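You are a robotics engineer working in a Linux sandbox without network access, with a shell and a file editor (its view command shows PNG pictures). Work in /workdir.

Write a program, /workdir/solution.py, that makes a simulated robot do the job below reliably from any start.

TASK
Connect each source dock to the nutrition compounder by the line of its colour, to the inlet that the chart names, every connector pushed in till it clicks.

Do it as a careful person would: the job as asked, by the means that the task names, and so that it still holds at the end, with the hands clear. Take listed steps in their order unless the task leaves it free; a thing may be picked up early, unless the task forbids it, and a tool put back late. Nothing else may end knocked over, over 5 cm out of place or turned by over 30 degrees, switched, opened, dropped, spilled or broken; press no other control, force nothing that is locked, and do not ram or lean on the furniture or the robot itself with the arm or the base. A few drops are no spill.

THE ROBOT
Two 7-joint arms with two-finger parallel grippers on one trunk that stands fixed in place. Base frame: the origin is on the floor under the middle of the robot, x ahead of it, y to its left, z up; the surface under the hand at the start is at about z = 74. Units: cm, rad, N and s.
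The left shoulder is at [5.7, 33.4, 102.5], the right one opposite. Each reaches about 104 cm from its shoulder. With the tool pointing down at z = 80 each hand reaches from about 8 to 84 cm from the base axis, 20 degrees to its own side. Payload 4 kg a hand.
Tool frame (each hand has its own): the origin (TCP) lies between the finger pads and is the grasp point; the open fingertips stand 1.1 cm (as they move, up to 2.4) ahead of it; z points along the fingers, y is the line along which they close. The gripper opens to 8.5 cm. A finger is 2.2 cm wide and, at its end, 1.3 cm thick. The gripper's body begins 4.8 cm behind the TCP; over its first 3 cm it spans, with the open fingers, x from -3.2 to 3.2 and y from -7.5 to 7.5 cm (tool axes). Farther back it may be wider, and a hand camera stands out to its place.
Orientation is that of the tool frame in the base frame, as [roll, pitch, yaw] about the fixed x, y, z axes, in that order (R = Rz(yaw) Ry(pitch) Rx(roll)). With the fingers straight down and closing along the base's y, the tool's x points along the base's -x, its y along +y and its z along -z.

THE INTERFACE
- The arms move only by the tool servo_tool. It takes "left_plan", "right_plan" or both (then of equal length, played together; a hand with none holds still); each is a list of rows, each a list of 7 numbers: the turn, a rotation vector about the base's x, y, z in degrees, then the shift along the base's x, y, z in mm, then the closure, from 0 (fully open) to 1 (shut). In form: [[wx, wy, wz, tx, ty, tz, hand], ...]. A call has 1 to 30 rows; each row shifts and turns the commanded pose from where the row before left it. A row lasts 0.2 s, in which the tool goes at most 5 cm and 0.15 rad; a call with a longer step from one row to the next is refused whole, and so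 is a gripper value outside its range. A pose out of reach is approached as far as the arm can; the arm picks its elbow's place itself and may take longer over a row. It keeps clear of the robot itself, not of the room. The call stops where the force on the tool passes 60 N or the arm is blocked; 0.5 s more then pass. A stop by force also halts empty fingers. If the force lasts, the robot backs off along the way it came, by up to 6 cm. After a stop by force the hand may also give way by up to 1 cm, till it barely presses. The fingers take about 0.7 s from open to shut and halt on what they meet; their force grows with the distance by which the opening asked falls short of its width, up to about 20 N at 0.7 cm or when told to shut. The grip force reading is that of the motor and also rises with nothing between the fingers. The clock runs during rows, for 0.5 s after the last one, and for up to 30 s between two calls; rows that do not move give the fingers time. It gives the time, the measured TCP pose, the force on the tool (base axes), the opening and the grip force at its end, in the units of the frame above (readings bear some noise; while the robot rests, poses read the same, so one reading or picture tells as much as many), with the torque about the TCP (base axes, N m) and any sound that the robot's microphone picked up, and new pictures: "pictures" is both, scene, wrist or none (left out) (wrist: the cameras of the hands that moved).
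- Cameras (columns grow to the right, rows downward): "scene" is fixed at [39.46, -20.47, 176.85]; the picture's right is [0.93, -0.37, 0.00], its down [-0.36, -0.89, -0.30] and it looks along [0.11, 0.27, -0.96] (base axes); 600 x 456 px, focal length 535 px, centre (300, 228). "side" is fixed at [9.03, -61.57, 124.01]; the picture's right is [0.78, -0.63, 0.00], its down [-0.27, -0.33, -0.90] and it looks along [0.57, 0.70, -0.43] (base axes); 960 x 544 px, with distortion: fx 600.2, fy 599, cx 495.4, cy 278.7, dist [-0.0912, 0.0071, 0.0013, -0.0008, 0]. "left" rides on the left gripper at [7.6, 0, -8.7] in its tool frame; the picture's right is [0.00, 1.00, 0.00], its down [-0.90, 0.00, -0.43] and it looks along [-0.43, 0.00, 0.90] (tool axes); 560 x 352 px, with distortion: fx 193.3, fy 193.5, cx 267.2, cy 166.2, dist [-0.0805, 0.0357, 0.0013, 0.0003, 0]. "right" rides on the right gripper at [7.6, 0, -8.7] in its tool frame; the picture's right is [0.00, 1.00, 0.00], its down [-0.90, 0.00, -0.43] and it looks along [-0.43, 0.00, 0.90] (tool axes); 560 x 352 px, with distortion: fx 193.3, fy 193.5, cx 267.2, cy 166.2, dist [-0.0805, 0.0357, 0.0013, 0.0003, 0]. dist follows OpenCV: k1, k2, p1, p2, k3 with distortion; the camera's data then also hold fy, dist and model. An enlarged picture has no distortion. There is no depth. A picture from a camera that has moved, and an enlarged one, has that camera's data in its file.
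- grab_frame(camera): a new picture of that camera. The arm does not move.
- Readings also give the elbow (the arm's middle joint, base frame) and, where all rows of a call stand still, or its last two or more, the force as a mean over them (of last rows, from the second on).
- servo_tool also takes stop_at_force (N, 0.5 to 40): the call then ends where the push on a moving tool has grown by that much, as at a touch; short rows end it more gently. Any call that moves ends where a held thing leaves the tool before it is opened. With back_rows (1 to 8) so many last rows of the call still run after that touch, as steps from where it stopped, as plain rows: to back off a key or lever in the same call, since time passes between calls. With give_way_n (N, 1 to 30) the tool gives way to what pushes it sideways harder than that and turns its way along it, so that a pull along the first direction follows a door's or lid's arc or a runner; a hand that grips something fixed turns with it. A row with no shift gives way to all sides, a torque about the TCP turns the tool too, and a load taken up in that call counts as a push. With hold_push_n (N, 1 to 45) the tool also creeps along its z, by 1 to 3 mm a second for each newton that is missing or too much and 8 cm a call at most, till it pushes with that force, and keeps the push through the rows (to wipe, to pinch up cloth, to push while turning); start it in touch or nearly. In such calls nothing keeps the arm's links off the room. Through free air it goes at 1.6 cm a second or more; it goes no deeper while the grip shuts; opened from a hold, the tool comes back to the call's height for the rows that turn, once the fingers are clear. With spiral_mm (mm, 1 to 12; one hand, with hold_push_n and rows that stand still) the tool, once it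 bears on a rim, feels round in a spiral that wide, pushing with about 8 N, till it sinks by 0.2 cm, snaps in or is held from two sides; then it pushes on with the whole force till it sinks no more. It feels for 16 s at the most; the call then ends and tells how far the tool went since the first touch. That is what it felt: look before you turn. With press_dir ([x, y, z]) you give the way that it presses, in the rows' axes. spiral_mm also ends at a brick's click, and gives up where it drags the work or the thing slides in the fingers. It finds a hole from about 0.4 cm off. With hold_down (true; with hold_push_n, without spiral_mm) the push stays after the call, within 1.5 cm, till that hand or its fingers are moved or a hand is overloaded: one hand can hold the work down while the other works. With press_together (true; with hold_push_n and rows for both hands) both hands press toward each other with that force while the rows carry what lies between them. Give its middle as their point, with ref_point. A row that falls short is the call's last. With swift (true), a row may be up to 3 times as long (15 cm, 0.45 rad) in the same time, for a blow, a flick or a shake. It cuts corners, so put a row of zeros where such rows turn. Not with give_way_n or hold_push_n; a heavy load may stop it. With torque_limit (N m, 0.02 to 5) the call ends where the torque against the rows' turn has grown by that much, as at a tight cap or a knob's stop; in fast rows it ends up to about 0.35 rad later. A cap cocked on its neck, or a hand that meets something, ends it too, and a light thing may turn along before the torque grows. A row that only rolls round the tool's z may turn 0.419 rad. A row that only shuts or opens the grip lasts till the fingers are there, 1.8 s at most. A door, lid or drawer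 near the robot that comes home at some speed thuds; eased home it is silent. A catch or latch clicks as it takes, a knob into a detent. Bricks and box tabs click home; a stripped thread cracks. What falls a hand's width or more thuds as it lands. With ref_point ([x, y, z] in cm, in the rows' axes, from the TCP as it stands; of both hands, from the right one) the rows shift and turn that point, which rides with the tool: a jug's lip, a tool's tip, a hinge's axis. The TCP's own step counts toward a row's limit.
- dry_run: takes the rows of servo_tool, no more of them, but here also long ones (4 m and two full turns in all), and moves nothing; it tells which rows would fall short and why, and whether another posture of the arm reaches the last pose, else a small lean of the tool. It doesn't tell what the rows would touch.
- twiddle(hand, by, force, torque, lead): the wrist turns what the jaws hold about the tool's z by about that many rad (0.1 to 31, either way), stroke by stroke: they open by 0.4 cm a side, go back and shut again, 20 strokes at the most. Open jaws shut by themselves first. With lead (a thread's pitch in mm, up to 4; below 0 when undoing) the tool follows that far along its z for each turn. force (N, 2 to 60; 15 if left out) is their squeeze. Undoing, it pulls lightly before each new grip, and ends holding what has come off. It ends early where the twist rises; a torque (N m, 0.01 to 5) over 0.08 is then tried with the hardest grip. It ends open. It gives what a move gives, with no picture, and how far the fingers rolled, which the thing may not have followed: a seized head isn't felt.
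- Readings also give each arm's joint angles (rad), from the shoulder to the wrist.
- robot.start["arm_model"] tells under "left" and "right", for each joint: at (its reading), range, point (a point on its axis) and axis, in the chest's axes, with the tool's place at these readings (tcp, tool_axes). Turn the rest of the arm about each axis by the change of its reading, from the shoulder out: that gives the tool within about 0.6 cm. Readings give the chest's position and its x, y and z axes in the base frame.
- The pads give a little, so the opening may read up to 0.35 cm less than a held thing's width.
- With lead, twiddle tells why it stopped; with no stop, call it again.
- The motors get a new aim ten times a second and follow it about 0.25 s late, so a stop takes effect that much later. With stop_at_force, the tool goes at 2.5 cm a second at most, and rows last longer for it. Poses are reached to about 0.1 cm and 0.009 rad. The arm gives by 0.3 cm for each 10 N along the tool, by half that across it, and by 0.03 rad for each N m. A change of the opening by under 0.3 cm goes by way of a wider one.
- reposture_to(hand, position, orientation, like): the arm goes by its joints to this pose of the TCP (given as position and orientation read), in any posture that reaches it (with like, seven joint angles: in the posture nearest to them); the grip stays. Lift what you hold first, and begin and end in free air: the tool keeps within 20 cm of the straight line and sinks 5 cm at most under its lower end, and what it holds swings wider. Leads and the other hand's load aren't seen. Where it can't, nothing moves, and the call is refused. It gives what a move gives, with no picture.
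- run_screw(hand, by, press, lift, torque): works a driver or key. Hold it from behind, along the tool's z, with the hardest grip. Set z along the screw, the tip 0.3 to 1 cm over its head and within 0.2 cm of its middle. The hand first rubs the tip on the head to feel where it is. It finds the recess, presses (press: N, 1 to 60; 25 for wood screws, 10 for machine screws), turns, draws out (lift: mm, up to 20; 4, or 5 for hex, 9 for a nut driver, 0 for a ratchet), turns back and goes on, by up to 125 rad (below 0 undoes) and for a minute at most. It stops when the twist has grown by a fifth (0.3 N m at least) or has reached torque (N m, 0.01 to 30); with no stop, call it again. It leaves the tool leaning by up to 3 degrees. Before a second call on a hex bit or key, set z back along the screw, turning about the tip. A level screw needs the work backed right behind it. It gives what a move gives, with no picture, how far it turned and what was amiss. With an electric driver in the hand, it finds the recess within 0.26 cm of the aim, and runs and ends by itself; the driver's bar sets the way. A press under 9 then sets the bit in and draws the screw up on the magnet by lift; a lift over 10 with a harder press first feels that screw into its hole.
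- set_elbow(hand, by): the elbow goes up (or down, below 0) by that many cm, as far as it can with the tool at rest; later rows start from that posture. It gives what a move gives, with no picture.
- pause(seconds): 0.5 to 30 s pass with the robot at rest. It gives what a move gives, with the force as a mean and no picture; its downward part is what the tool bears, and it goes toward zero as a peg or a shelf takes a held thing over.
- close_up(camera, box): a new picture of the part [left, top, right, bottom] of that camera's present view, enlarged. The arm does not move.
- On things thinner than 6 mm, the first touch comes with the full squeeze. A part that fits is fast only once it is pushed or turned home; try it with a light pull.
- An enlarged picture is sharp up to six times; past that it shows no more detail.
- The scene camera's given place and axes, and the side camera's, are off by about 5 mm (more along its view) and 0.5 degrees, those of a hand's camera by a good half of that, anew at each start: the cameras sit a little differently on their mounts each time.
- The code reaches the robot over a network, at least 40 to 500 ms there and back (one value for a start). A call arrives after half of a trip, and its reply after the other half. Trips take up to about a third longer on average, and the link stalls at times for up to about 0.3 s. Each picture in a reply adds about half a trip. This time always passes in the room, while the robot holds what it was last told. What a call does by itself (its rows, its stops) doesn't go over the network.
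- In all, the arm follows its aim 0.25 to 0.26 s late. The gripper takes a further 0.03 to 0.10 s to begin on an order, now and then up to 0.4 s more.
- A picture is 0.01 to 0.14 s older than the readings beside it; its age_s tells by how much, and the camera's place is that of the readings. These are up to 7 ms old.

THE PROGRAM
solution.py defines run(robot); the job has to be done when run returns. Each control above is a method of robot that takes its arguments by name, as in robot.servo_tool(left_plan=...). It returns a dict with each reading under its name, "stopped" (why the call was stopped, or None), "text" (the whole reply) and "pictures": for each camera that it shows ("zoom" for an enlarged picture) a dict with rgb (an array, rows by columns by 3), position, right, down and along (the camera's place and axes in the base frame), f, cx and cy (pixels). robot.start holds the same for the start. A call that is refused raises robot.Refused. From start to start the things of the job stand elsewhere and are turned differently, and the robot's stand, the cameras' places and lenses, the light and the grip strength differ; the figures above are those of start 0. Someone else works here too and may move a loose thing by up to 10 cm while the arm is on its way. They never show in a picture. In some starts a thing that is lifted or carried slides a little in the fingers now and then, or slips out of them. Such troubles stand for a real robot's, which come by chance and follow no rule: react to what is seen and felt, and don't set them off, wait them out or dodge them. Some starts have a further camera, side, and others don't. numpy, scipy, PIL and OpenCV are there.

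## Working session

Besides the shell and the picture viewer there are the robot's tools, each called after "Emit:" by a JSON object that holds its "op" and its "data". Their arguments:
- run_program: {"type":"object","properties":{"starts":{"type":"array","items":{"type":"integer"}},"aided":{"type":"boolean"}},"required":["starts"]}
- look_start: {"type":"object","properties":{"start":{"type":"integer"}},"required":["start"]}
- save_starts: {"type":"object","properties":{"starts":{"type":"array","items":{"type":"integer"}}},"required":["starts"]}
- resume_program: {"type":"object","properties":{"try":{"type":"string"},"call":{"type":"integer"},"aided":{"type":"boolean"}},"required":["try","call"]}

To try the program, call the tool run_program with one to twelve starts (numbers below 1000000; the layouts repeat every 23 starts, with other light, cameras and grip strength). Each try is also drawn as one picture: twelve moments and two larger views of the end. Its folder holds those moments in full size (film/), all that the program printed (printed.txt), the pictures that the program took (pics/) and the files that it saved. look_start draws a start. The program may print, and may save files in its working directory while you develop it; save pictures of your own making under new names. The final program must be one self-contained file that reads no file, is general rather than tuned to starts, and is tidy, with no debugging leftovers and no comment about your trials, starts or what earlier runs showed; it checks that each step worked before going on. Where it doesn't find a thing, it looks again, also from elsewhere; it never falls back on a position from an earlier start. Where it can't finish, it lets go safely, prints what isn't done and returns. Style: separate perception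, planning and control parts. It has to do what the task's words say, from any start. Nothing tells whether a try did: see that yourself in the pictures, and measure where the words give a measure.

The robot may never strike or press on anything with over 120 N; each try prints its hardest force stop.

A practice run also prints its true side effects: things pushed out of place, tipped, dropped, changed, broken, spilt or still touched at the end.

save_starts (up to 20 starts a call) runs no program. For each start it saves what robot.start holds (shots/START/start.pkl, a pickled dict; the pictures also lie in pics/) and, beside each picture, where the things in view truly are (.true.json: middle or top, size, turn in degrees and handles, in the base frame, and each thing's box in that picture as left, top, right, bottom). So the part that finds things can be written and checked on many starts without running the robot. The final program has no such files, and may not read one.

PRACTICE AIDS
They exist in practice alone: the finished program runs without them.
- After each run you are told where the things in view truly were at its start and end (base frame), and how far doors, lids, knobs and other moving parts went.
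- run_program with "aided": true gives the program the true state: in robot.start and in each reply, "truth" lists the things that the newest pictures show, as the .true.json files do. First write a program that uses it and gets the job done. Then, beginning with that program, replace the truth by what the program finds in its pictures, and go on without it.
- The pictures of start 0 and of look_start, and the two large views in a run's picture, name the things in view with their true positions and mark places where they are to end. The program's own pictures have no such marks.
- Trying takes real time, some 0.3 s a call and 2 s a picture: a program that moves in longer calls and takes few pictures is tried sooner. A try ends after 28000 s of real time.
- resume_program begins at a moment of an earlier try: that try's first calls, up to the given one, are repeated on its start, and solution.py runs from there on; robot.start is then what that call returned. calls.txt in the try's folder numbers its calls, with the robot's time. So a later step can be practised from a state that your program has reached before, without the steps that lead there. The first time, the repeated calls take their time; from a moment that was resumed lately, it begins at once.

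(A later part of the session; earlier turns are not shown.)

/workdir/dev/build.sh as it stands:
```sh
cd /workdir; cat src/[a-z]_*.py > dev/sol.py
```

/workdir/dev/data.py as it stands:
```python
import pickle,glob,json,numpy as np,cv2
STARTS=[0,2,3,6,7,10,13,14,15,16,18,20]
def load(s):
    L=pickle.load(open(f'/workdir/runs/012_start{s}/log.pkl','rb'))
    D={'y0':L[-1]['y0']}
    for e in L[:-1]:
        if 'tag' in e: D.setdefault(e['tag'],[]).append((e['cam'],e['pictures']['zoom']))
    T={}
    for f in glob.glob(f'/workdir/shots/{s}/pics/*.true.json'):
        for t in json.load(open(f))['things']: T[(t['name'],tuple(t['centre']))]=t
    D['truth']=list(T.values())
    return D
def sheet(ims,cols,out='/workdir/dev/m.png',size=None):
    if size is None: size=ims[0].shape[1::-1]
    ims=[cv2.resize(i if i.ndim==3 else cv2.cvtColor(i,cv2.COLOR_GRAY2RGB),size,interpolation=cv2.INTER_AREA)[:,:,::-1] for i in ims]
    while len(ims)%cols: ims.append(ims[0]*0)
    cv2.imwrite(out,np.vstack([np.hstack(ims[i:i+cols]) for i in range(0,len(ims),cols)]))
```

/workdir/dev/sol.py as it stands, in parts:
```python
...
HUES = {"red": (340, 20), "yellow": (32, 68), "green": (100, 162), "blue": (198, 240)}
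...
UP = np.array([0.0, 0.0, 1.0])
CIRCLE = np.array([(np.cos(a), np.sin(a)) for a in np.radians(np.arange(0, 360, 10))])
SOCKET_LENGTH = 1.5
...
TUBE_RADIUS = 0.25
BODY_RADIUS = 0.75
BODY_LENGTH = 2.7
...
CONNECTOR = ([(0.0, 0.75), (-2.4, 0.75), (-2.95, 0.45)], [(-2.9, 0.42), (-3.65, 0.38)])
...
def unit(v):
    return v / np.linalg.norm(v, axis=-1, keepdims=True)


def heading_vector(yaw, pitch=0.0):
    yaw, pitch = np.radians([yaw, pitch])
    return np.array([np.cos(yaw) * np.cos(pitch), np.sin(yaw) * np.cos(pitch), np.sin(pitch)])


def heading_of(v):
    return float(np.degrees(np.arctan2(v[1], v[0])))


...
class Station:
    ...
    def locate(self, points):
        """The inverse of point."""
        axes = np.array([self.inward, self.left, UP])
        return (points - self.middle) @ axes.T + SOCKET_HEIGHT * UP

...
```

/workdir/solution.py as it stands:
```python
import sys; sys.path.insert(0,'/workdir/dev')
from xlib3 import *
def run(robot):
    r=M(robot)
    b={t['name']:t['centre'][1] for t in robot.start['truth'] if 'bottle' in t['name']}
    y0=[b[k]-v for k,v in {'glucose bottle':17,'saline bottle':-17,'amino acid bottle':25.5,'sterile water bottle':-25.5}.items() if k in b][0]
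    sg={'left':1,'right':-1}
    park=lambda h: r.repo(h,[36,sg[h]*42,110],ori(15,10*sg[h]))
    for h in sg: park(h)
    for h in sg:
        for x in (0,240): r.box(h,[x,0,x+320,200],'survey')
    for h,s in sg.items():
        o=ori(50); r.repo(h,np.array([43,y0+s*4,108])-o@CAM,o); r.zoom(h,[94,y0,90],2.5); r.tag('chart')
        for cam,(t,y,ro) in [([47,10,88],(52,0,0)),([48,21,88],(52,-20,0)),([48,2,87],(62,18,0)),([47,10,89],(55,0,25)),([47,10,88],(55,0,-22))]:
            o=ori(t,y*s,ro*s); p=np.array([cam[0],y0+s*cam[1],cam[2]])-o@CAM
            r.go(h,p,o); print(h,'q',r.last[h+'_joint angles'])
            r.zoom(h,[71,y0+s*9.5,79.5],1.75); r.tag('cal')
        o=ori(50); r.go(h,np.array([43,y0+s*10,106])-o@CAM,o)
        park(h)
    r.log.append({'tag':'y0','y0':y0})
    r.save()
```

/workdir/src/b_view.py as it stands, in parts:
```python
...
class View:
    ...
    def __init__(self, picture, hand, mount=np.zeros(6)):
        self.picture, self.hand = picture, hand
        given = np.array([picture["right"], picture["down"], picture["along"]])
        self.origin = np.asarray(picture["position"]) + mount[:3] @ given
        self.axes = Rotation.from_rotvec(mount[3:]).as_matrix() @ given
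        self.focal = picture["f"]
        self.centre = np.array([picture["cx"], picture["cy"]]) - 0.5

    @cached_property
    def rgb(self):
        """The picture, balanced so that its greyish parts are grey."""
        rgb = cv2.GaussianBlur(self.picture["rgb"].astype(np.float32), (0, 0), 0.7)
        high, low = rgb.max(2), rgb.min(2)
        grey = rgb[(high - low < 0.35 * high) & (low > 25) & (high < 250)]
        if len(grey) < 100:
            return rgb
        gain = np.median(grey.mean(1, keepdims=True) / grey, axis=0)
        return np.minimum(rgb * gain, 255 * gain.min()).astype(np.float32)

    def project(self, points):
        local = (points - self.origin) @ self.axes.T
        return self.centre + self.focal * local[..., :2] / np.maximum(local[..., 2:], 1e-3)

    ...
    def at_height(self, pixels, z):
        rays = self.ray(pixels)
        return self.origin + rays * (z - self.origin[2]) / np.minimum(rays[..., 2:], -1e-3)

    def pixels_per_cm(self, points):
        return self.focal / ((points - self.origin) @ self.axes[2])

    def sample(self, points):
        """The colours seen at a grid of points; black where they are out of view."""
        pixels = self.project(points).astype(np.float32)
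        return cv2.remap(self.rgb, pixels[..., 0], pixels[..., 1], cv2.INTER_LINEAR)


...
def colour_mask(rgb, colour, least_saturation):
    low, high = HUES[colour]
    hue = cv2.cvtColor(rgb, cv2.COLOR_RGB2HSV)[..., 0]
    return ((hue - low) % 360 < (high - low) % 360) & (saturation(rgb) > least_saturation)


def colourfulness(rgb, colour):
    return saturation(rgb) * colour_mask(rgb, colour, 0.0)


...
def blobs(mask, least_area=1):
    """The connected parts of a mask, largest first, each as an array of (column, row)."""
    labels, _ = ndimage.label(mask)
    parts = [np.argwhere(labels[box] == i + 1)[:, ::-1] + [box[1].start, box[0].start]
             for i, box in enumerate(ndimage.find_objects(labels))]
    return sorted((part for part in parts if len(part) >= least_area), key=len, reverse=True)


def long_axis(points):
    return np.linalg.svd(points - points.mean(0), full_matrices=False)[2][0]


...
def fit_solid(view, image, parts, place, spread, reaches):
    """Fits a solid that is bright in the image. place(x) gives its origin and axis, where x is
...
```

```bash
cd /workdir; cat runs/009_start0/solution.py; cut -c1-170 runs/009_start0/printed.txt | head -90
```

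```text
import sys; sys.path.insert(0,'/workdir/dev')
from xlib2 import *
def conn(r,col,near):
    T=r.last.get('truth') or r.r.grab_frame(camera='scene')['truth']
    t=min([t for t in T if t['name']==col+' connector'],key=lambda t:np.linalg.norm(np.array(t['centre'])-near))
    return np.array(t['centre']),t['yaw']+90,t['tilt']-90
def run(robot):
    r=C(robot); h='left'
    r.go('right',[40,-45,104],ori(20))
    near=np.array([56.6,42.2,74.7]); S=np.array([70.1,30.5,79.0])
    r.go(h,[50,40,90],ori(15),pictures='both')
    for tilt,dy,dz,dp in [(15,0,0,0),(15,0,-.2,0),(15,0,.2,0),(15,0,0,6),(15,0,0,-6),(15,.25,0,0),(15,0,-.4,0),(15,0,.4,0),(25,0,0,0),(25,0,-.2,0),(25,0,0,6),(20,0,0,0),(20,0,-.2,4)]:
        c,yaw,pit=conn(r,'red',near)
        th=np.radians(tilt); a=np.array([np.cos(np.radians(yaw)),np.sin(np.radians(yaw)),0]); O=ori(tilt,yaw)
        front=2.35*np.sin(th)+1.1*np.cos(th)+0.25
        g=c+a*(0.95-front); g[2]=74+2.35*np.cos(th)+1.1*np.sin(th)
        r.go(h,g+[0,0,3],O,grip=0.68)
        r.go(h,g+[0,0,-.4],O,stop_at_force=3,step=.5)
        r.step(h,[0,0,0.03]); r.grip[h]=1; r.step(h,[0,0,0])
        p,_=r.pose(h); print('TRIAL',tilt,dy,dz,dp,'grasp z',p[2],'vs',round(g[2],2),'open',r.last['left_opening'],r.last['left_ft_force'])
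        r.step(h,[0,0,6],n=2)
        O=ori(tilt); r.go(h,[64,30.5,82],O)
        c,yaw,pit=conn(r,'red',r.pose(h)[0]); p,Rm=r.pose(h); loc=Rm.T@(c-p); print('  in hand',(c-p).round(2),yaw,pit)
        O=ori(tilt+dp-pit); P=S+[0,dy,dz]-O@loc
        r.go(h,P-[2.2,0,0],O)
        for i in range(26):
            e,w=r.err(h,P,O); F=np.array(r.last['left_ft_force'])
            d=-(e-F/30); d[0]=0.0 if i==0 else (.3 if e[0]<-1.3 and F[0]>-2 else .15)
            o=r.step(h,d,-w*.7,still=2)
            e,w=r.err(h,P,O); c,yaw,pit=conn(r,'red',S)
            print('   e',e.round(2),np.degrees(w).round(1),'F',o['left_ft_force'],'c',c,yaw,pit,o.get('heard',''))
            if o['left_ft_force'][0]<-19: break
        for i in range(24):
            e,w=r.err(h,P,O); F=np.array(r.last['left_ft_force'])
            d=-(e-F/30); d[0]=-.6 if F[0]<-8 else -.25
            o=r.step(h,d,-w*.7)
            if F[0]>3 or o.get('heard'): print('      pull',o['left_ft_force'],round(e[0],2),o.get('heard',''),end=';')
            if r.err(h,P,O)[0][0]<-1.6: break
        print()
        O=ori(tilt,5); r.go(h,[61,38,81],O); r.go(h,[58,40,g[2]+.3],O); r.grip[h]=.68; r.step(h,[0,0,0]); r.step(h,[0,0,3]); near=np.array([59,40,74.7])
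TRIAL 15 0 0 0 grasp z 76.63 vs 76.55 open 1.47 [0.7, -0.8, 1.3]
  in hand [ 1.07 -0.03 -1.83] 0.0 0
   e [-2.09  0.04  0.06] [-0.1 -0.2  0.2] F [-0.9, 0.9, 0.0] c [68.  30.6 79. ] 0.0 0 
   e [-1.77  0.04 -0.11] [-0.1 -0.1  0.1] F [-0.6, 0.1, -1.1] c [68.3 30.6 78.9] 0.0 0 
   e [-1.47  0.01 -0.02] [ 0.1  0.3 -0.4] F [-0.3, -0.5, -0.1] c [68.6 30.5 79. ] 0.0 0 
   e [-1.22 -0.02  0.05] [-0.1 -0.2  0.1] F [0.1, 0.4, -0.3] c [68.8 30.5 79. ] 0.0 0 
   e [-1.08  0.05 -0.06] [-0.1 -0.2  0.1] F [-0.4, 0.2, -0.2] c [69.  30.6 78.9] 0.0 0 
   e [-0.93 -0.02  0.01] [0.1 0.3 0.1] F [-1.8, 0.3, 0.4] c [69.1 30.5 79. ] 0.0 0 
   e [-0.86 -0.    0.01] [-0.1 -0.   0.1] F [-2.8, -0.6, 0.2] c [69.2 30.5 79. ] 0.0 1 
   e [-0.79 -0.02  0.  ] [-0.1 -0.   0.1] F [-5.1, -1.1, 0.8] c [69.3 30.5 79. ] 0.0 1 
   e [-0.56 -0.01  0.01] [ 0.  -0.   0.1] F [-2.9, 0.5, -0.2] c [69.5 30.5 79. ] 0.0 1 
   e [-0.51  0.02  0.02] [-0.1  0.2 -0.3] F [-4.9, 0.2, 1.6] c [69.5 30.5 79. ] -1.0 1 
   e [-0.43 -0.04  0.01] [0.3 0.3 0. ] F [-8.5, 0.5, 1.0] c [69.6 30.5 79. ] 0.0 0 
   e [-0.35 -0.01  0.02] [0.2 0.2 0.1] F [-10.1, 0.1, 2.1] c [69.7 30.5 79. ] 0.0 1 
   e [-0.32 -0.    0.01] [-0.2 -0.1  0. ] F [-9.6, 0.7, 1.3] c [69.7 30.5 79. ] 0.0 1 
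   e [-0.28 -0.01  0.  ] [ 0.  -0.  -0.2] F [-11.6, -0.8, 1.1] c [69.8 30.5 79. ] 0.0 1 
   e [ 0.01 -0.    0.02] [ 0.  -0.  -0.2] F [-8.7, 0.3, -0.1] c [70.1 30.5 79. ] 0.0 1 snap
   e [ 0.11 -0.02  0.02] [ 0.  -0.  -0.2] F [-10.7, -0.9, 1.5] c [70.1 30.5 79. ] 0.0 1 
   e [ 0.13 -0.03  0.03] [-0.1  0.3  0.2] F [-11.9, -1.1, 1.6] c [70.2 30.5 79. ] 0.0 0 
   e [ 0.15 -0.03  0.04] [0.1 0.4 0.1] F [-14.9, -0.5, 1.7] c [70.2 30.5 79. ] 0.0 0 
   e [ 0.3  -0.02  0.1 ] [0.1 0.4 0.1] F [-15.2, -0.2, 2.5] c [70.2 30.5 79. ] 0.0 0 
   e [ 0.29 -0.02  0.09] [ 0.1 -0.  -0.1] F [-19.3, 0.7, 3.9] c [70.2 30.5 79. ] 0.0 0 
      pull [7.4, -1.6, -1.0] 0.21 ;      pull [8.2, -1.2, 2.3] 0.19 ;      pull [9.6, -2.3, 1.3] 0.08 ;      pull [1.7, -0.5, 2.9] -0.14 pop;
TRIAL 15 0 -0.2 0 grasp z 76.62 vs 76.55 open 1.48 [0.5, 0.5, 0.6]
  in hand [ 0.87 -0.01 -1.86] 0.0 0
   e [-2.18  0.01  0.05] [ 0.3  0.  -0. ] F [0.5, 0.0, -0.2] c [67.9 30.5 78.9] 0.0 0 
   e [-1.87 -0.01 -0.  ] [-0.3 -0.3  0. ] F [0.3, 0.6, 0.2] c [68.2 30.5 78.8] 0.0 0 
   e [-1.64  0.03  0.03] [-0.1  0.2 -0.1] F [0.4, -0.3, -0.1] c [68.4 30.5 78.7] 0.0 0 
   e [-1.27 -0.03 -0.04] [-0.1  0.2 -0.1] F [0.5, 0.0, -0.5] c [68.8 30.5 78.7] 0.0 0 
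   e [-1.16 -0.    0.04] [-0.  -0.2 -0. ] F [0.9, -0.2, 0.1] c [68.9 30.5 78.8] 0.0 0 
   e [-1.05  0.06  0.02] [-0.  -0.2 -0. ] F [0.3, 0.2, -0.3] c [69.  30.6 78.8] 0.0 0 
   e [-0.93 -0.02  0.03] [ 0.1 -0.2 -0. ] F [-2.5, 1.1, 1.1] c [69.1 30.5 78.8] 0.0 0 
   e [-0.88 -0.04  0.06] [ 0.1 -0.1 -0. ] F [-4.7, 0.7, 3.9] c [69.2 30.5 78.8] 0.0 0 
   e [-0.67 -0.01  0.15] [-0.  -0.1 -0.1] F [-3.2, -1.0, 1.5] c [69.4 30.5 78.9] 1.0 4 
   e [-0.52 -0.02  0.17] [0.1 0.3 0.1] F [-6.2, -1.2, 3.5] c [69.5 30.5 78.9] 1.0 3 
   e [-0.47 -0.01  0.15] [-0.1 -0.   0.1] F [-6.3, -0.7, 4.5] c [69.6 30.5 78.9] 1.0 4 
   e [-0.42 -0.02  0.14] [0.  0.2 0. ] F [-8.1, 0.3, 5.4] c [69.6 30.5 78.8] 1.0 4 
   e [-0.38 -0.02  0.12] [-0.   0.3  0. ] F [-10.4, 0.0, 5.7] c [69.7 30.5 78.8] 1.0 5 
   e [-0.31 -0.    0.12] [ 0.   0.5 -0.1] F [-12.7, 0.7, 6.1] c [69.7 30.5 78.8] 1.0 4 
   e [-0.1 -0.   0.1] [ 0.1 -0.  -0.3] F [-9.9, -0.6, 2.6] c [70.  30.5 78.8] 1.0 5 
   e [-0.   -0.01  0.11] [0.  0.1 0.1] F [-9.7, 0.7, 4.0] c [70.  30.5 78.8] 1.0 5 snap
   e [ 0.08 -0.01  0.13] [0.  0.2 0. ] F [-11.8, -0.4, 3.5] c [70.1 30.5 78.9] 1.0 5 
   e [ 0.09 -0.02  0.14] [0.  0.4 0. ] F [-14.2, 0.5, 5.8] c [70.1 30.5 78.9] 1.0 5 
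   e [ 0.09 -0.01  0.12] [-0.1 -0.  -0.2] F [-16.8, -0.2, 4.4] c [70.1 30.5 78.8] 1.0 5 
   e [ 0.1  -0.02  0.13] [ 0.   0.3 -0. ] F [-20.5, 0.0, 5.3] c [70.1 30.5 78.9] 1.0 5 
      pull [9.4, -1.7, 1.3] 0.05 ;      pull [10.7, -1.9, 0.4] 0.03 ;      pull [0.6, -1.4, 5.8] -0.21 pop;
TRIAL 15 0 0.2 0 grasp z 76.63 vs 76.55 open 1.45 [0.6, -1.1, 0.7]
  in hand [ 0.9   0.02 -1.85] 0.0 0
   e [-2.21 -0.01 -0.01] [ 0.2  0.2 -0.2] F [-0.8, 0.2, -1.2] c [67.9 30.5 79.1] 0.0 0 
   e [-1.9   0.08 -0.08] [-0.3 -0.2  0.1] F [-0.2, -0.8, -0.2] c [68.2 30.6 79.1] 0.0 0 
   e [-1.59 -0.07  0.01] [-0.3 -0.2  0.1] F [-0.2, -0.1, -0.6] c [68.6 30.4 79.2] 0.0 0 
   e [-1.29  0.04  0.02] [0.4 0.1 0.1] F [-0.2, -0.8, 1.3] c [68.8 30.6 79.2] 0.0 0 
   e [-1.11  0.    0.04] [-0.2 -0.2  0.2] F [0.4, -0.1, 0.2] c [69.  30.5 79.2] 0.0 0 
   e [-1.02 -0.06  0.06] [0.  0.3 0.1] F [-0.8, 0.0, 0.4] c [69.1 30.4 79.2] 0.0 0 
   e [-0.94  0.04 -0.02] [-0.2 -0.1 -0.4] F [-3.4, 0.4, 0.9] c [69.2 30.5 79.1] 0.0 -3 
   e [-0.85  0.02 -0.03] [ 0.3  0.1 -0. ] F [-3.0, -0.2, 0.2] c [69.3 30.5 79.1] 0.0 -3 
   e [-0.66  0.02 -0.04] [ 0.2 -0.   0. ] F [-2.8, 1.2, -2.0] c [69.5 30.5 79.1] 0.0 -3 
   e [-0.56  0.02 -0.02] [-0.4  0.1  0.1] F [-5.1, 0.7, -0.2] c [69.6 30.5 79.1] 0.0 -3 
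   e [-0.52  0.   -0.01] [0.2 0.4 0.1] F [-6.2, 1.1, -0.1] c [69.6 30.5 79.1] 0.0 -3 
   e [-0.46  0.02 -0.03] [-0.2 -0.   0. ] F [-8.3, 0.1, 0.1] c [69.7 30.5 79.1] 0.0 -3 
   e [-0.32  0.01 -0.  ] [ 0.2 -0.  -0. ] F [-9.2, 0.9, 0.3] c [69.7 30.5 79. ] 0.0 0 
   e [-0.21  0.03 -0.  ] [ 0.1  0.2 -0.1] F [-10.3, 2.2, -0.9] c [69.7 30.5 78.9] 0.0 2 
   e [-0.07  0.01  0.02] [ 0.1  0.3 -0.1] F [-10.6, 1.5, 1.1] c [69.8 30.5 78.9] 0.0 4 
   e [ 0.09  0.02 -0.  ] [-0.3 -0.  -0.1] F [-9.7, 0.2, 0.7] c [70.  30.5 78.9] 0.0 4 
   e [0.12 0.01 0.01] [-0.   0.3 -0.1] F [-13.6, 0.9, 2.1] c [70.  30.5 78.9] 0.0 4 
   e [0.11 0.01 0.01] [-0.   0.1 -0.1] F [-15.6, 2.0, 0.7] c [70.  30.5 78.9] 0.0 4 
   e [0.12 0.02 0.01] [ 0.   0.3 -0.2] F [-19.8, 0.1, 2.6] c [70.  30.5 78.9] 0.0 4 
      pull [8.5, -1.0, 2.5] 0.09 ;      pull [0.1, 1.1, 0.5] -0.07 ;
TRIAL 15 0 0 6 grasp z 76.62 vs 76.55 open 1.49 [-0.2, 1.5, 1.2]
  in hand [ 0.96  0.07 -1.9 ] 0.0 0
   e [-2.17  0.13  0.  ] [-0.1  0.1 -0.2] F [0.0, 0.7, -0.3] c [67.9 30.5 79. ] 0.0 6 
   e [-1.88 -0.   -0.03] [-0.2  0.1  0.2] F [0.0, -0.7, 0.0] c [68.2 30.4 79. ] 1.0 6 
   e [-1.52 -0.03  0.04] [ 0.1  0.  -0.1] F [0.3, -0.8, -0.5] c [68.6 30.4 79. ] 0.0 6 
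   e [-1.32 -0.04 -0.09] [ 0.1  0.  -0.1] F [0.2, -0.3, -0.1] c [68.8 30.4 78.9] 0.0 6 
   e [-1.03 -0.03  0.02] [ 0.1  0.  -0.1] F [-0.3, -0.1, 0.2] c [69.1 30.4 79. ] 0.0 6 
   e [-0.85  0.03 -0.08] [0.1 0.2 0.1] F [-1.3, 1.0, -2.7] c [69.2 30.5 79. ] 0.0 6 
   e [-0.68  0.07 -0.08] [0.  0.  0.1] F [-3.1, 1.0, -3.5] c [69.4 30.5 78.9] 0.0 2 
   e [-0.58  0.07 -0.07] [-0.  -0.1  0.1] F [-4.5, 2.0, -0.7] c [69.5 30.5 78.9] 0.0 2 
   e [-0.53  0.06 -0.05] [-0.   0.1  0.2] F [-5.8, 2.2, -1.1] c [69.5 30.5 78.9] 0.0 2 
   e [-0.49  0.08 -0.05] [-0.1  0.1 -0.2] F [-6.5, 2.3, -0.7] c [69.6 30.5 78.9] 0.0 2 
   e [-0.44  0.09 -0.03] [ 0.   0.2 -0.3] F [-9.6, 1.3, 0.2] c [69.6 30.5 78.9] 0.0 2 
   e [-0.36  0.06 -0.03] [-0.1  0.4  0.3] F [-10.8, 2.2, 0.3] c [69.7 30.5 78.9] 0.0 2 
   e [-0.14  0.05 -0.06] [ 0.2 -0.   0.4] F [-9.0, 2.1, -1.8] c [69.9 30.5 78.9] 0.0 2 
   e [-0.02  0.1  -0.07] [-0.  -0.1 -0.3] F [-9.3, 2.4, -1.6] c [70.1 30.5 78.9] 0.0 2 snap
   e [ 0.04  0.09 -0.06] [-0.   0.  -0.3] F [-11.0, 0.4, -0.3] c [70.1 30.5 78.9] 0.0 2 
   e [0.12 0.04 0.  ] [-0.   0.4  0.3] F [-12.5, 1.8, -0.9] c [70.2 30.5 79. ] 0.0 1 
   e [0.12 0.05 0.  ] [ 0.3  0.3 -0.1] F [-15.5, 1.4, 1.0] c [70.2 30.5 79. ] 0.0 1 
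   e [0.16 0.05 0.  ] [-0.1  0.1  0.1] F [-17.5, 3.0, 2.3] c [70.2 30.5 79. ] 0.0 0 
   e [0.16 0.05 0.  ] [-0.   0.1  0. ] F [-20.4, 3.1, 2.0] c [70.2 30.5 79. ] 0.0 0 
      pull [5.8, 2.1, -3.4] 0.13 ;      pull [8.7, 0.6, -4.3] 0.12 ;      pull [10.1, 1.5, -2.5] -0.01 ;      pull [2.1, 1.8, 1.3] -0.21 ;      pull [-0.3, 0.2, -0.1] -0.
```

```bash
cd /workdir/dev; python - <<'E'
import pickle,numpy as np
for s in (0,7):
    S=pickle.load(open(f'../shots/{s}/start.pkl','rb'))
    print([k for k in S])
    for h in ('left','right'): print(h,S['arm_model'][h])
    print(S['chest position'],S['chest axes'])
import glob
for s in range(23):
    S=pickle.load(open(f'../shots/{s}/start.pkl','rb')); print(s,S['left_position'],S['right_position'],S['left_orientation'],S['chest position'],list(S['pictures']))
E
python kin.py
```

```text
['stopped', 'text', 'time', 'left_position', 'left_orientation', 'left_ft_force', 'left_torque', 'left_opening', 'left_grasp_force', 'left_joint angles', 'left_elbow', 'right_position', 'right_orientation', 'right_ft_force', 'right_torque', 'right_opening', 'right_grasp_force', 'right_joint angles', 'right_elbow', 'chest position', 'chest axes', 'pictures', 'arm_model']
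left {'at': [-0.66113, 0.54821, -1.30987, 1.50203, 0.52936, 1.49522, 2.49111], 'range': [[-3.05433, 3.05433], [-2.19911, 2.19911], [-3.05433, 3.05433], [0.03491, 2.53073], [-3.05433, 3.05433], [-2.04204, 2.04204], [-3.05433, 3.05433]], 'point': [[6.0, 33.0, -12.84], [5.67, 33.42, 0.0], [13.93, 40.66, 17.96], [22.27, 46.94, 36.23], [38.5, 33.9, 34.98], [46.89, 27.49, 34.18], [46.88, 27.48, 17.43]], 'axis': [[0.0, 0.0, -1.0], [-0.6141, 0.7893, 0.0], [0.4113, 0.32, 0.8535], [0.4924, 0.7099, -0.5035], [0.7935, -0.6039, -0.0755], [0.6056, 0.7957, 0.0001], [0.0, 0.0001, -1.0]], 'slides': [False, False, False, False, False, False, False], 'tcp': [46.88, 27.48, 3.23], 'tool_axes': [[-1.0, 0.0001, 0.0], [0.0001, 1.0, 0.0001], [0.0, 0.0001, -1.0]]}
right {'at': [0.13753, 0.403, -0.58311, 1.42489, 0.22166, 1.37933, 2.41588], 'range': [[-3.05433, 3.05433], [-2.19911, 2.19911], [-3.05433, 3.05433], [0.03491, 2.53073], [-3.05433, 3.05433], [-2.04204, 2.04204], [-3.05433, 3.05433]], 'point': [[6.0, -33.0, -12.84], [6.07, -33.53, 0.0], [14.33, -33.03, 19.35], [22.11, -31.42, 38.84], [37.02, -17.36, 35.02], [44.79, -10.44, 33.0], [44.78, -10.42, 16.26]], 'axis': [[0.0, 0.0, 1.0], [-0.1371, 0.9906, 0.0], [-0.3884, -0.0538, -0.9199], [-0.6162, 0.7575, 0.2159], [-0.7344, -0.6516, 0.1902], [-0.6637, 0.748, 0.0001], [0.0, -0.0001, 1.0]], 'slides': [False, False, False, False, False, False, False], 'tcp': [44.78, -10.42, 2.05], 'tool_axes': [[-1.0, 0.0, 0.0], [0.0, 1.0, 0.0001], [0.0, 0.0001, -1.0]]}
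[0.01, 0.0, 102.49] [[1.0, 0.0, 0.0], [0.0, 1.0, 0.0], [0.0, 0.0, 1.0]]
['stopped', 'text', 'time', 'left_position', 'left_orientation', 'left_ft_force', 'left_torque', 'left_opening', 'left_grasp_force', 'left_joint angles', 'left_elbow', 'right_position', 'right_orientation', 'right_ft_force', 'right_torque', 'right_opening', 'right_grasp_force', 'right_joint angles', 'right_elbow', 'chest position', 'chest axes', 'pictures', 'arm_model']
left {'at': [0.09931, 0.36059, -0.55501, 1.48824, 0.19181, 1.34722, 2.47383], 'range': [[-3.05433, 3.05433], [-2.19911, 2.19911], [-3.05433, 3.05433], [0.03491, 2.53073], [-3.05433, 3.05433], [-2.04204, 2.04204], [-3.05433, 3.05433]], 'point': [[6.0, 33.0, -12.84], [6.05, 33.53, 0.0], [13.5, 33.43, 19.69], [20.52, 32.19, 39.49], [36.11, 19.09, 34.99], [44.21, 12.68, 32.64], [44.2, 12.66, 15.9]], 'axis': [[0.0, 0.0, -1.0], [0.0991, 0.9951, 0.0], [0.3511, -0.035, 0.9357], [0.5749, 0.7968, -0.1859], [0.7655, -0.604, -0.2216], [0.6194, 0.785, 0.0], [0.0001, -0.0001, -1.0]], 'slides': [False, False, False, False, False, False, False], 'tcp': [44.2, 12.66, 1.69], 'tool_axes': [[-1.0, 0.0002, -0.0001], [0.0002, 1.0, -0.0001], [0.0001, -0.0001, -1.0]]}
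right {'at': [-0.26808, 0.28571, -0.85748, 1.53554, 0.21694, 1.41808, 2.53893], 'range': [[-3.05433, 3.05433], [-2.19911, 2.19911], [-3.05433, 3.05433], [0.03491, 2.53073], [-3.05433, 3.05433], [-2.04204, 2.04204], [-3.05433, 3.05433]], 'point': [[6.0, -33.0, -12.84], [5.86, -33.52, 0.0], [11.41, -35.7, 20.18], [16.79, -36.75, 40.51], [33.44, -24.56, 37.5], [42.06, -18.61, 35.91], [42.07, -18.58, 19.16]], 'axis': [[0.0, 0.0, 1.0], [0.2649, 0.9643, 0.0], [-0.2718, 0.0747, -0.9595], [-0.5262, 0.8232, 0.2131], [-0.8148, -0.5598, 0.1506], [-0.5663, 0.8242, 0.0003], [-0.0011, -0.0011, 1.0]], 'slides': [False, False, False, False, False, False, False], 'tcp': [42.08, -18.56, 4.96], 'tool_axes': [[-1.0, 0.0007, -0.0011], [0.0007, 1.0, 0.0011], [0.0011, 0.0011, -1.0]]}
[0.01, 0.0, 102.5] [[1.0, -0.0002, 0.0], [0.0002, 1.0, 0.0], [0.0, 0.0, 1.0]]
0 [46.9, 27.48, 105.69] [44.8, -10.43, 104.52] [3.142, -0.001, -3.142] [0.01, 0.0, 102.49] ['scene', 'right', 'left', 'side']
1 [41.86, 19.04, 112.57] [42.86, -16.67, 106.96] [3.142, 0.0, 3.142] [0.01, 0.0, 102.48] ['scene', 'right', 'left', 'side']
2 [52.02, 15.71, 103.82] [45.4, -29.85, 106.32] [-3.142, 0.0, 3.141] [0.0, -0.01, 102.49] ['scene', 'right', 'left', 'side']
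3 [52.2, 15.06, 103.61] [45.6, -29.55, 107.17] [3.141, 0.0, -3.141] [0.01, -0.01, 102.47] ['scene', 'right', 'left', 'side']
4 [40.77, 21.23, 111.89] [48.83, -23.91, 103.88] [-3.14, 0.0, -3.141] [0.01, 0.0, 102.5] ['scene', 'right', 'left', 'side']
5 [48.81, 23.91, 102.57] [41.47, -19.86, 112.22] [3.142, 0.0, -3.142] [0.01, 0.01, 102.47] ['scene', 'right', 'left', 'side']
6 [41.17, 20.5, 111.31] [43.63, -14.49, 112.06] [3.141, 0.0, -3.141] [0.01, 0.01, 102.48] ['scene', 'right', 'left', 'side']
7 [44.18, 12.64, 104.17] [42.08, -18.56, 107.45] [-3.141, 0.0, 3.141] [0.01, 0.0, 102.5] ['scene', 'right', 'left', 'side']
8 [49.9, 21.53, 102.84] [42.63, -17.2, 107.88] [3.141, 0.0, -3.141] [0.01, -0.0, 102.47] ['scene', 'right', 'left', 'side']
9 [43.63, 14.51, 111.65] [41.1, -20.64, 109.74] [3.141, 0.0, -3.141] [0.0, 0.01, 102.49] ['scene', 'right', 'left', 'side']
10 [51.55, 17.16, 103.15] [46.6, -27.95, 105.61] [3.142, 0.0, -3.142] [-0.03, 0.01, 102.46] ['scene', 'right', 'left', 'side']
11 [41.2, 20.38, 108.77] [42.82, -16.67, 108.33] [-3.141, 0.0, 3.142] [-0.01, -0.0, 102.49] ['scene', 'right', 'left', 'side']
12 [42.88, 16.58, 110.73] [43.34, -15.37, 108.13] [3.142, 0.0, 3.141] [0.0, -0.01, 102.5] ['scene', 'right', 'left', 'side']
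13 [47.02, 27.22, 110.0] [44.18, -12.77, 105.68] [-3.141, 0.0, 3.142] [0.02, -0.01, 102.48] ['scene', 'right', 'left', 'side']
14 [45.52, 6.39, 108.28] [43.12, -33.1, 105.45] [-3.14, 0.0, 3.14] [-0.01, 0.02, 102.48] ['scene', 'right', 'left', 'side']
15 [43.3, 32.88, 108.97] [43.83, -13.87, 109.25] [-3.141, 0.002, -3.141] [-0.03, 0.01, 102.48] ['scene', 'right', 'left', 'side']
16 [46.64, 27.9, 104.23] [42.55, -17.4, 109.49] [-3.142, 0.0, -3.142] [0.0, -0.01, 102.49] ['scene', 'right', 'left', 'side']
17 [44.4, 11.87, 104.0] [46.18, -28.67, 107.93] [3.141, 0.0, 3.141] [0.0, -0.01, 102.48] ['scene', 'right', 'left', 'side']
18 [44.42, 11.87, 106.55] [47.97, -25.55, 107.05] [3.141, 0.0, -3.141] [0.02, -0.0, 102.47] ['scene', 'right', 'left', 'side']
19 [44.71, 30.95, 106.53] [45.38, -7.47, 107.52] [-3.142, 0.002, -3.142] [-0.0, 0.0, 102.46] ['scene', 'right', 'left', 'side']
20 [44.9, 9.96, 109.53] [44.42, -31.33, 107.8] [-3.142, 0.0, 3.141] [-0.01, -0.0, 102.48] ['scene', 'right', 'left', 'side']
21 [50.29, 20.55, 103.6] [48.02, -25.43, 102.66] [-3.141, 0.0, -3.141] [-0.01, -0.02, 102.5] ['scene', 'right', 'left', 'side']
22 [50.88, 19.12, 103.71] [50.35, -20.42, 105.15] [3.141, 0.0, -3.141] [0.01, -0.0, 102.47] ['scene', 'right', 'left', 'side']
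(27, 6, 76.4) (0, 90) [ 0.57  0.67 -0.46  2.19  0.72  0.43 -0.04] 0.0 elbow [ 28.1   19.57 135.69]
(27, 54, 76.4) (0, 90) [-1.23  0.67 -0.61  2.33  1.02  0.43  1.33] 0.0 elbow [ 13.92  57.58 135.72]
(27, 26, 76.4) (0, 90) [-0.5   1.18 -1.43  2.53  1.43  1.17 -0.4 ] 0.36 elbow [ 39.47  52.56 118.91]
(45, -35, 76.4) (0, 90) [ 1.07  1.49  1.02  0.03 -1.02  1.52  0.53] 1.98 elbow [ 26.92  -3.4  105.51]
(45, -20, 76.4) (0, 90) [ 0.68  1.22 -0.74  0.9   0.74  1.23  0.29] 0.0 elbow [ 37.     8.72 117.35]
(45, -20, 76.4) (0, -90) [ 0.53  1.52 -1.6   1.07  1.61  1.58  3.05] 1.34 elbow [ 42.95  12.98 105.11]
(69, -12, 81) (18, 0) [ 0.52  1.3  -0.83  0.58  1.07  1.26  2.14] 0.0 elbow [ 41.44  13.53 114.15]
(69, -17, 81) (18, 0) [ 0.75  1.46 -0.8   0.03  1.01  1.42  2.36] 0.04 elbow [ 37.22   5.21 107.4 ]
(69, 35, 81) (18, 0) [-0.54  1.06 -0.99  1.49  1.18  0.88  2.37] 0.0 elbow [ 36.8   52.37 123.65]
(44, 60, 76.4) (18, 0) [-1.4   1.   -1.    2.02  1.36  0.58  2.7 ] 0.0 elbow [ 11.28  67.75 125.64]
(44, 60, 76.4) (18, -30) [-1.52  1.47 -1.54  2.01  1.6   1.22  3.05] 2.24 elbow [  7.16  74.8  107.35]
(44, 45, 76.4) (18, -30) [-1.22  1.02 -1.09  2.19  1.43  0.59  2.84] 0.0 elbow [ 17.42  66.63 125.07]
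(44, 20, 76.4) (18, -30) [-0.42  0.95 -1.02  2.29  1.79  0.68  1.73] 0.0 elbow [ 36.54  47.49 127.57]
(44, 0, 76.4) (18, -30) [ 0.15  0.99 -0.96  1.96  1.55  0.8   1.62] 0.0 elbow [ 40.62  28.41 125.99]
(50, 30, 76.4) (18, 140) [-0.09  0.92 -0.45  1.57  0.56  1.08  0.09] 0.0 elbow [ 39.17  36.52 128.16]
(35, 40, 105) (25, 20) [-1.3   0.91 -2.4   2.17  1.01  1.7   1.61] 0.0 elbow [ 13.28  65.2  128.64]
(45, 40, 112) (0, 90) [-0.84  0.31 -0.94  1.38  0.25  1.57  1.5 ] 0.0 elbow [ 13.69  42.86 142.68]
(45, 10, 112) (0, 90) [-0.01  0.48 -0.96  1.19  0.39  1.66  0.71] 0.0 elbow [ 24.98  34.07 140.04]
(45, 40, 112) (25, 0) [-1.26  0.88 -2.22  1.79  1.05  1.61  2.28] 0.0 elbow [ 14.35  63.97 129.77]
(45, 10, 112) (25, 0) [-0.34  0.4  -1.5   1.6   0.81  1.36  1.91] 0.0 elbow [ 20.5   39.26 141.52]
```

```bash
cd /workdir; cat > src/d_lines.py <<'E'
@dataclass
class Connector:
    shoulder: np.ndarray
    axis: np.ndarray
    score: float = 0.0

    @property
    def middle(self):
        return self.shoulder - BODY_LENGTH / 2 * self.axis


@dataclass
class Line:
    """What is seen of a line: its points, taken to lie on the table, and its loose connectors."""
    points: np.ndarray
    connectors: list
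    covered: bool


def on_open_table(view, station, points):
    """Which points lie on the work surface and are not behind the station in this view."""
    where, eye = station.locate(points), station.locate(view.origin)
    share = (SOCKET_LENGTH - eye[0]) / np.maximum(where[..., 0] - eye[0], 1e-3)
    passing = (eye[1] + share * (where[..., 1] - eye[1])) * np.sign(where[..., 1])
    beside = np.minimum(passing, np.abs(where[..., 1])) > station.half_width + 1.2
    within = (np.abs(where[..., 1]) < 70) & (where[..., 0] > -52) & (where[..., 0] < 20)
    return within & ((where[..., 0] < SOCKET_LENGTH - 1.0) | beside)


def guess_connector(view, vivid, tinted, middle):
    """The lying connector near a point that best explains a vivid body and a tinted tube."""
    axes = CIRCLE @ np.eye(3)[:2]
    across = unit(np.cross(axes, middle - view.origin))
    shifts = np.linspace(-0.9, 0.9, 7)

    def share(mask, places, offsets):
        s, t = np.array(list(product(places, offsets))).T
        along = (shifts[:, None] + s)[:, None, :, None] * axes[:, None]
        pixels = view.project(middle + along + t[:, None] * across[:, None])
        return ndimage.map_coordinates(mask, [pixels[..., 1], pixels[..., 0]], float, 1).mean(-1)

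    body = (-0.9, 0.0, 0.9)
    scores = (share(vivid, body, (-0.5, 0.5)) - 0.6 * share(vivid, body, (-1.15, 1.15))
              + 0.5 * share(tinted, (-2.0, -2.6, -3.2, -3.8), (0.0,))
              - 0.5 * share(vivid, (2.7,), (-0.3, 0.0, 0.3)) - 0.2 * share(vivid, (-2.9,), (-0.8, 0.8)))
    shift, turn = np.unravel_index(scores.argmax(), scores.shape)
    return Connector(middle + (shifts[shift] + BODY_LENGTH / 2) * axes[turn], axes[turn], scores.max())


def find_connectors(view, station, tinted):
    """The connectors that lie on the table, as the thick and vivid places in a line's mask."""
    vivid = tinted & (view.saturation > 0.25)
    thickness = ndimage.gaussian_filter(ndimage.distance_transform_edt(vivid), 1.0)
    pixels = np.argwhere(vivid & (thickness == ndimage.maximum_filter(thickness, 5)))[:, ::-1]
    middles = view.at_height(pixels, station.table + BODY_RADIUS)
    radii = thickness[pixels[:, 1], pixels[:, 0]] / view.pixels_per_cm(middles)
    plugs = view.project(np.array(list(station.sockets.values())) - BODY_LENGTH / 2 * station.inward)
    free = cKDTree(plugs).query(pixels)[0] > 2.0 * view.pixels_per_cm(middles)
    middles = middles[free & (radii > 0.5) & (radii < 1.6) & on_open_table(view, station, middles)]
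    guesses = [guess_connector(view, vivid, tinted, middle) for middle in middles]
    return [guess for guess in guesses if guess.score > 0.9]


def distinct(connectors):
    """The best of each group of sightings of the same connector."""
    kept = []
    for connector in sorted(connectors, key=lambda connector: -connector.score):
        if all(np.linalg.norm(connector.middle - other.middle) > 1.8 for other in kept):
            kept.append(connector)
    return kept


def count_cuts(mask, others):
    """How often a line is cut in two by other lines lying across it."""
    joined, _ = ndimage.label(ndimage.binary_dilation(mask | others, iterations=2))
    homes = [joined[piece[0, 1], piece[0, 0]] for piece in blobs(ndimage.binary_dilation(mask), 30)]
    return len(homes) - len(set(homes))


def lines_in_view(view, station):
    masks, points = {}, {}
    for colour in HUES:
        mask = colour_mask(view.rgb, colour, 0.11) & (view.rgb.max(2) > 30)
        pixels = np.vstack([np.empty((0, 2), int), *blobs(mask, 12)])
        seen = view.at_height(pixels, station.table + TUBE_RADIUS)
        keep = on_open_table(view, station, seen)
        masks[colour] = np.zeros_like(mask)
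        masks[colour][pixels[keep, 1], pixels[keep, 0]] = True
        points[colour] = seen[keep]
    everything = np.any(list(masks.values()), axis=0)
    return {colour: Line(points[colour], find_connectors(view, station, mask),
                         count_cuts(mask, everything) > 0) for colour, mask in masks.items()}


def find_lines(views, station):
    """The lines by colour, as some views show them together."""
    sightings = [lines_in_view(view, station) for view in views]
    lines = {}
    for colour in HUES:
        parts = [sighting[colour] for sighting in sightings]
        fullest = max(parts, key=lambda part: len(thinned(part.points, 2.0)))
        connectors = distinct([one for part in parts for one in part.connectors])
        points = thinned(np.vstack([part.points for part in parts]), 0.2)
        lines[colour] = Line(points, connectors[:2], fullest.covered)
    return lines


def fit_lying(view, colour, guess):
    """The exact place of a connector on the table."""
    def place(x):
        axis = heading_vector(heading_of(guess.axis) + x[2])
        return guess.middle + [x[0], x[1], 0] + BODY_LENGTH / 2 * axis, axis

    image = colourfulness(view.rgb, colour)
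    x, met = fit_solid(view, image, CONNECTOR, place, [0.4, 0.4, 15], (0.5, 0.25, 0.12))
    return Connector(*place(x), met)


def fit_held(view, colour, expected):
    """The exact place of a connector between the fingers, where it may have slid and tipped."""
    yaw = heading_of(expected.axis)
    moves = np.array([expected.axis, UP, np.cross(UP, expected.axis)])

    def place(x):
        axis = heading_vector(yaw, x[3])
        return expected.middle + x[:3] @ moves + BODY_LENGTH / 2 * axis, axis

    image = colourfulness(view.rgb, colour) * np.clip(view.rgb.max(2) / 60, 0, 1)
    x, met = fit_solid(view, image, CONNECTOR, place, [0.4, 0.2, 0.1, 8], (0.6, 0.3, 0.15, 0.1))
    return Connector(*place(x * [1, 1, 0, 1]), met)


def seat_gap(view, station, socket, colour):
    """How far the connector in a socket stands off from its seat; None if there is none."""
    mouth = station.sockets[socket]
    to_camera = view.origin - mouth
    top = mouth + BODY_RADIUS * unit(to_camera - to_camera @ station.inward * station.inward)
    gaps = np.arange(-0.8, 4.5, 0.02)
    coloured = colour_mask(view.sample(top - gaps[None, :, None] * station.inward), colour, 0.25)[0]
    body = round(BODY_LENGTH / 0.02)
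    whole = np.convolve(coloured, np.ones(body), "valid") > 0.9 * body
    starts = gaps[:len(whole)][whole & coloured[:len(whole)]]
    return starts[0] if len(starts) else None


E
python - <<'E'
s=open('src/b_view.py').read()
s=s.replace('''    def project(self, points):''','''    @cached_property
    def saturation(self):
        return saturation(self.rgb)

    def project(self, points):''')
s=s.replace('''def long_axis(points):''','''def thinned(points, spacing):
    """One of the points in each cell of a level grid."""
    cells = np.round(points[:, :2] / spacing) @ [1, 1j]
    return points[np.unique(cells, return_index=True)[1]]


def long_axis(points):''')
open('src/b_view.py','w').write(s)
E
sh dev/build.sh; cd dev; python t6.py
```

```text
0 4.9s 8 r0.2/-3/1.5 r0.3/-3/1.5 y0.5/2/1.5 y0.6/2/1.5 g0.5/1/1.5 g0.4/0/1.5 b0.6/0/1.5 b0.5/0/1.5
2 3.4s 8 r0.7/2/1.5 r0.4/0/1.5 y0.7/-7/1.5 y0.6/3/1.5 g0.6/0/1.5 g0.3/0/1.5 b0.5/-5/1.5 b0.3/-4/1.5
3 4.0s 8 r0.5/-5/1.5 r0.9/-5/1.5 y0.9/7/1.5 y0.3/-1/1.5 g1.0/2/1.5 g0.4/-2/1.5 b0.8/-3/1.5 b0.9/-3/1.5
6 3.8s 8 r0.2/3/1.5 r0.6/-3/1.5 y0.5/0/1.5 y0.5/-1/1.5 g0.2/1/1.5 g0.1/-3/1.5 b0.4/3/1.5 b0.8/3/1.5
7 3.3s 8 r0.2/2/1.5 r0.4/2/1.5 y0.9/-9/1.5 y0.9/-9/1.5 g0.6/-2/1.5 g0.2/-2/1.5 b0.7/-2/1.5 b0.5/-2/1.5
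10 2.9s 8 r0.6/-1/1.5 r0.7/-1/1.5 y0.4/2/1.5 y0.5/2/1.5 g0.5/3/1.5 g0.4/3/1.5 b0.5/-4/1.5 b0.7/-4/1.5
13 3.3s 8 r0.7/-3/1.5 r0.5/-4/1.5 y0.7/-1/1.5 y0.8/1/1.5 g0.8/0/1.5 g0.6/0/1.5 b0.4/-5/1.5 b0.4/4/1.5
14 2.6s 8 r0.3/-3/1.5 r0.3/-4/1.5 y0.6/-5/1.5 y0.3/-5/1.5 g0.7/1/1.5 g0.7/1/1.5 b0.4/-1/1.5 b0.4/-1/1.5
15 2.9s 8 r0.0/4/1.5 r0.4/4/1.5 y0.5/-1/1.5 y0.3/1/1.5 g0.7/1/1.5 g0.3/1/1.5 b0.9/-5/1.5 b0.6/2/1.5
16 2.9s 8 r0.6/-7/1.5 r1.0/-7/1.5 y0.9/2/1.5 y0.4/-8/1.5 g1.0/-7/1.5 g0.5/3/1.5 b0.4/0/1.5 b0.5/0/1.5
18 5.0s 8 r0.6/0/1.5 r0.7/0/1.5 y0.9/2/1.5 y0.6/2/1.5 g0.2/5/1.5 g0.3/-5/1.5 b0.7/4/1.5 b1.0/-6/1.3
20 2.8s 8 r0.5/-3/1.5 r0.7/-3/1.5 y0.6/1/1.5 y0.1/1/1.5 g0.2/5/1.5 g0.3/-5/1.5 b0.7/2/1.5 b0.8/2/1.5
```

```bash
cd /workdir; python - <<'E'
s=open('src/d_lines.py').read()
s=s.replace("body = (-0.9, 0.0, 0.9)","body = (-1.0, -0.3, 0.4, 1.1)").replace("share(vivid, (2.7,), (-0.3, 0.0, 0.3)) - 0.2 * share(vivid, (-2.9,), (-0.8, 0.8)))","share(vivid, (2.1, 2.7), (-0.3, 0.3))\n              - 0.3 * share(vivid, (-2.3, -2.9), (-0.8, 0.8)))")
s=s.replace("    shift, turn = np.unravel_index(scores.argmax(), scores.shape)","    scores = ndimage.gaussian_filter(scores, 0.5, mode=(\"nearest\", \"wrap\"))\n    shift, turn = np.unravel_index(scores.argmax(), scores.shape)")
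open('src/d_lines.py','w').write(s)
E
sh dev/build.sh; cd dev; python t6.py
```

```text
0 3.6s 8 r0.3/-3/1.5 r0.2/-3/1.4 y0.4/2/1.5 y0.5/2/1.5 g0.2/0/1.4 g0.1/1/1.4 b0.2/0/1.5 b0.3/0/1.5
2 3.6s 8 r0.2/0/1.5 r0.1/2/1.5 y0.3/3/1.5 y0.2/-7/1.5 g0.3/0/1.4 g0.3/0/1.4 b0.6/6/1.5 b0.3/5/1.5
3 4.3s 8 r0.1/-5/1.4 r0.2/5/1.4 y0.2/-3/1.5 y0.3/-1/1.4 g0.2/-2/1.4 g1.0/2/1.4 b0.3/-3/1.5 b0.3/7/1.5
6 3.9s 8 r0.3/-3/1.4 r0.4/3/1.4 y0.4/0/1.5 y0.4/-1/1.5 g0.3/1/1.4 g0.2/-3/1.4 b0.5/3/1.5 b0.9/3/1.4
7 4.4s 8 r0.4/2/1.5 r0.4/2/1.4 y0.3/1/1.5 y0.3/1/1.5 g0.4/-2/1.4 g0.2/-2/1.4 b0.1/-2/1.5 b0.1/-2/1.5
10 4.4s 8 r0.3/-1/1.5 r0.3/-1/1.5 y0.3/2/1.5 y0.1/2/1.4 g0.1/3/1.4 g0.2/3/1.4 b0.2/6/1.5 b0.1/-4/1.5
13 3.0s 8 r0.0/-3/1.5 r0.1/-4/1.4 y0.2/1/1.5 y0.1/-1/1.5 g0.1/0/1.4 g0.5/0/1.4 b0.4/4/1.5 b0.2/5/1.5
14 3.2s 8 r0.6/6/1.5 r0.4/-3/1.5 y0.7/-5/1.5 y0.5/-5/1.4 g0.3/1/1.5 g0.4/1/1.4 b0.5/-1/1.5 b0.4/-1/1.5
15 3.1s 8 r0.1/4/1.4 r0.3/4/1.4 y0.2/-1/1.5 y0.4/1/1.5 g0.5/1/1.5 g0.4/1/1.4 b0.4/2/1.5 b0.4/-5/1.5
16 4.2s 8 r0.4/3/1.4 r0.4/-7/1.4 y0.5/2/1.5 y0.4/2/1.5 g1.0/-7/1.5 g0.3/3/1.4 b0.3/0/1.5 b0.4/0/1.4
18 4.1s 8 r0.1/0/1.5 r0.2/0/1.5 y0.3/2/1.5 y0.5/2/1.5 g0.2/-5/1.5 g0.2/5/1.4 b0.2/4/1.5 b1.0/-6/1.2
20 5.3s 8 r0.2/-3/1.5 r0.1/-3/1.4 y0.2/1/1.5 y0.6/1/1.4 g0.1/5/1.5 g0.1/5/1.4 b0.6/2/1.5 b0.7/2/1.5
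```

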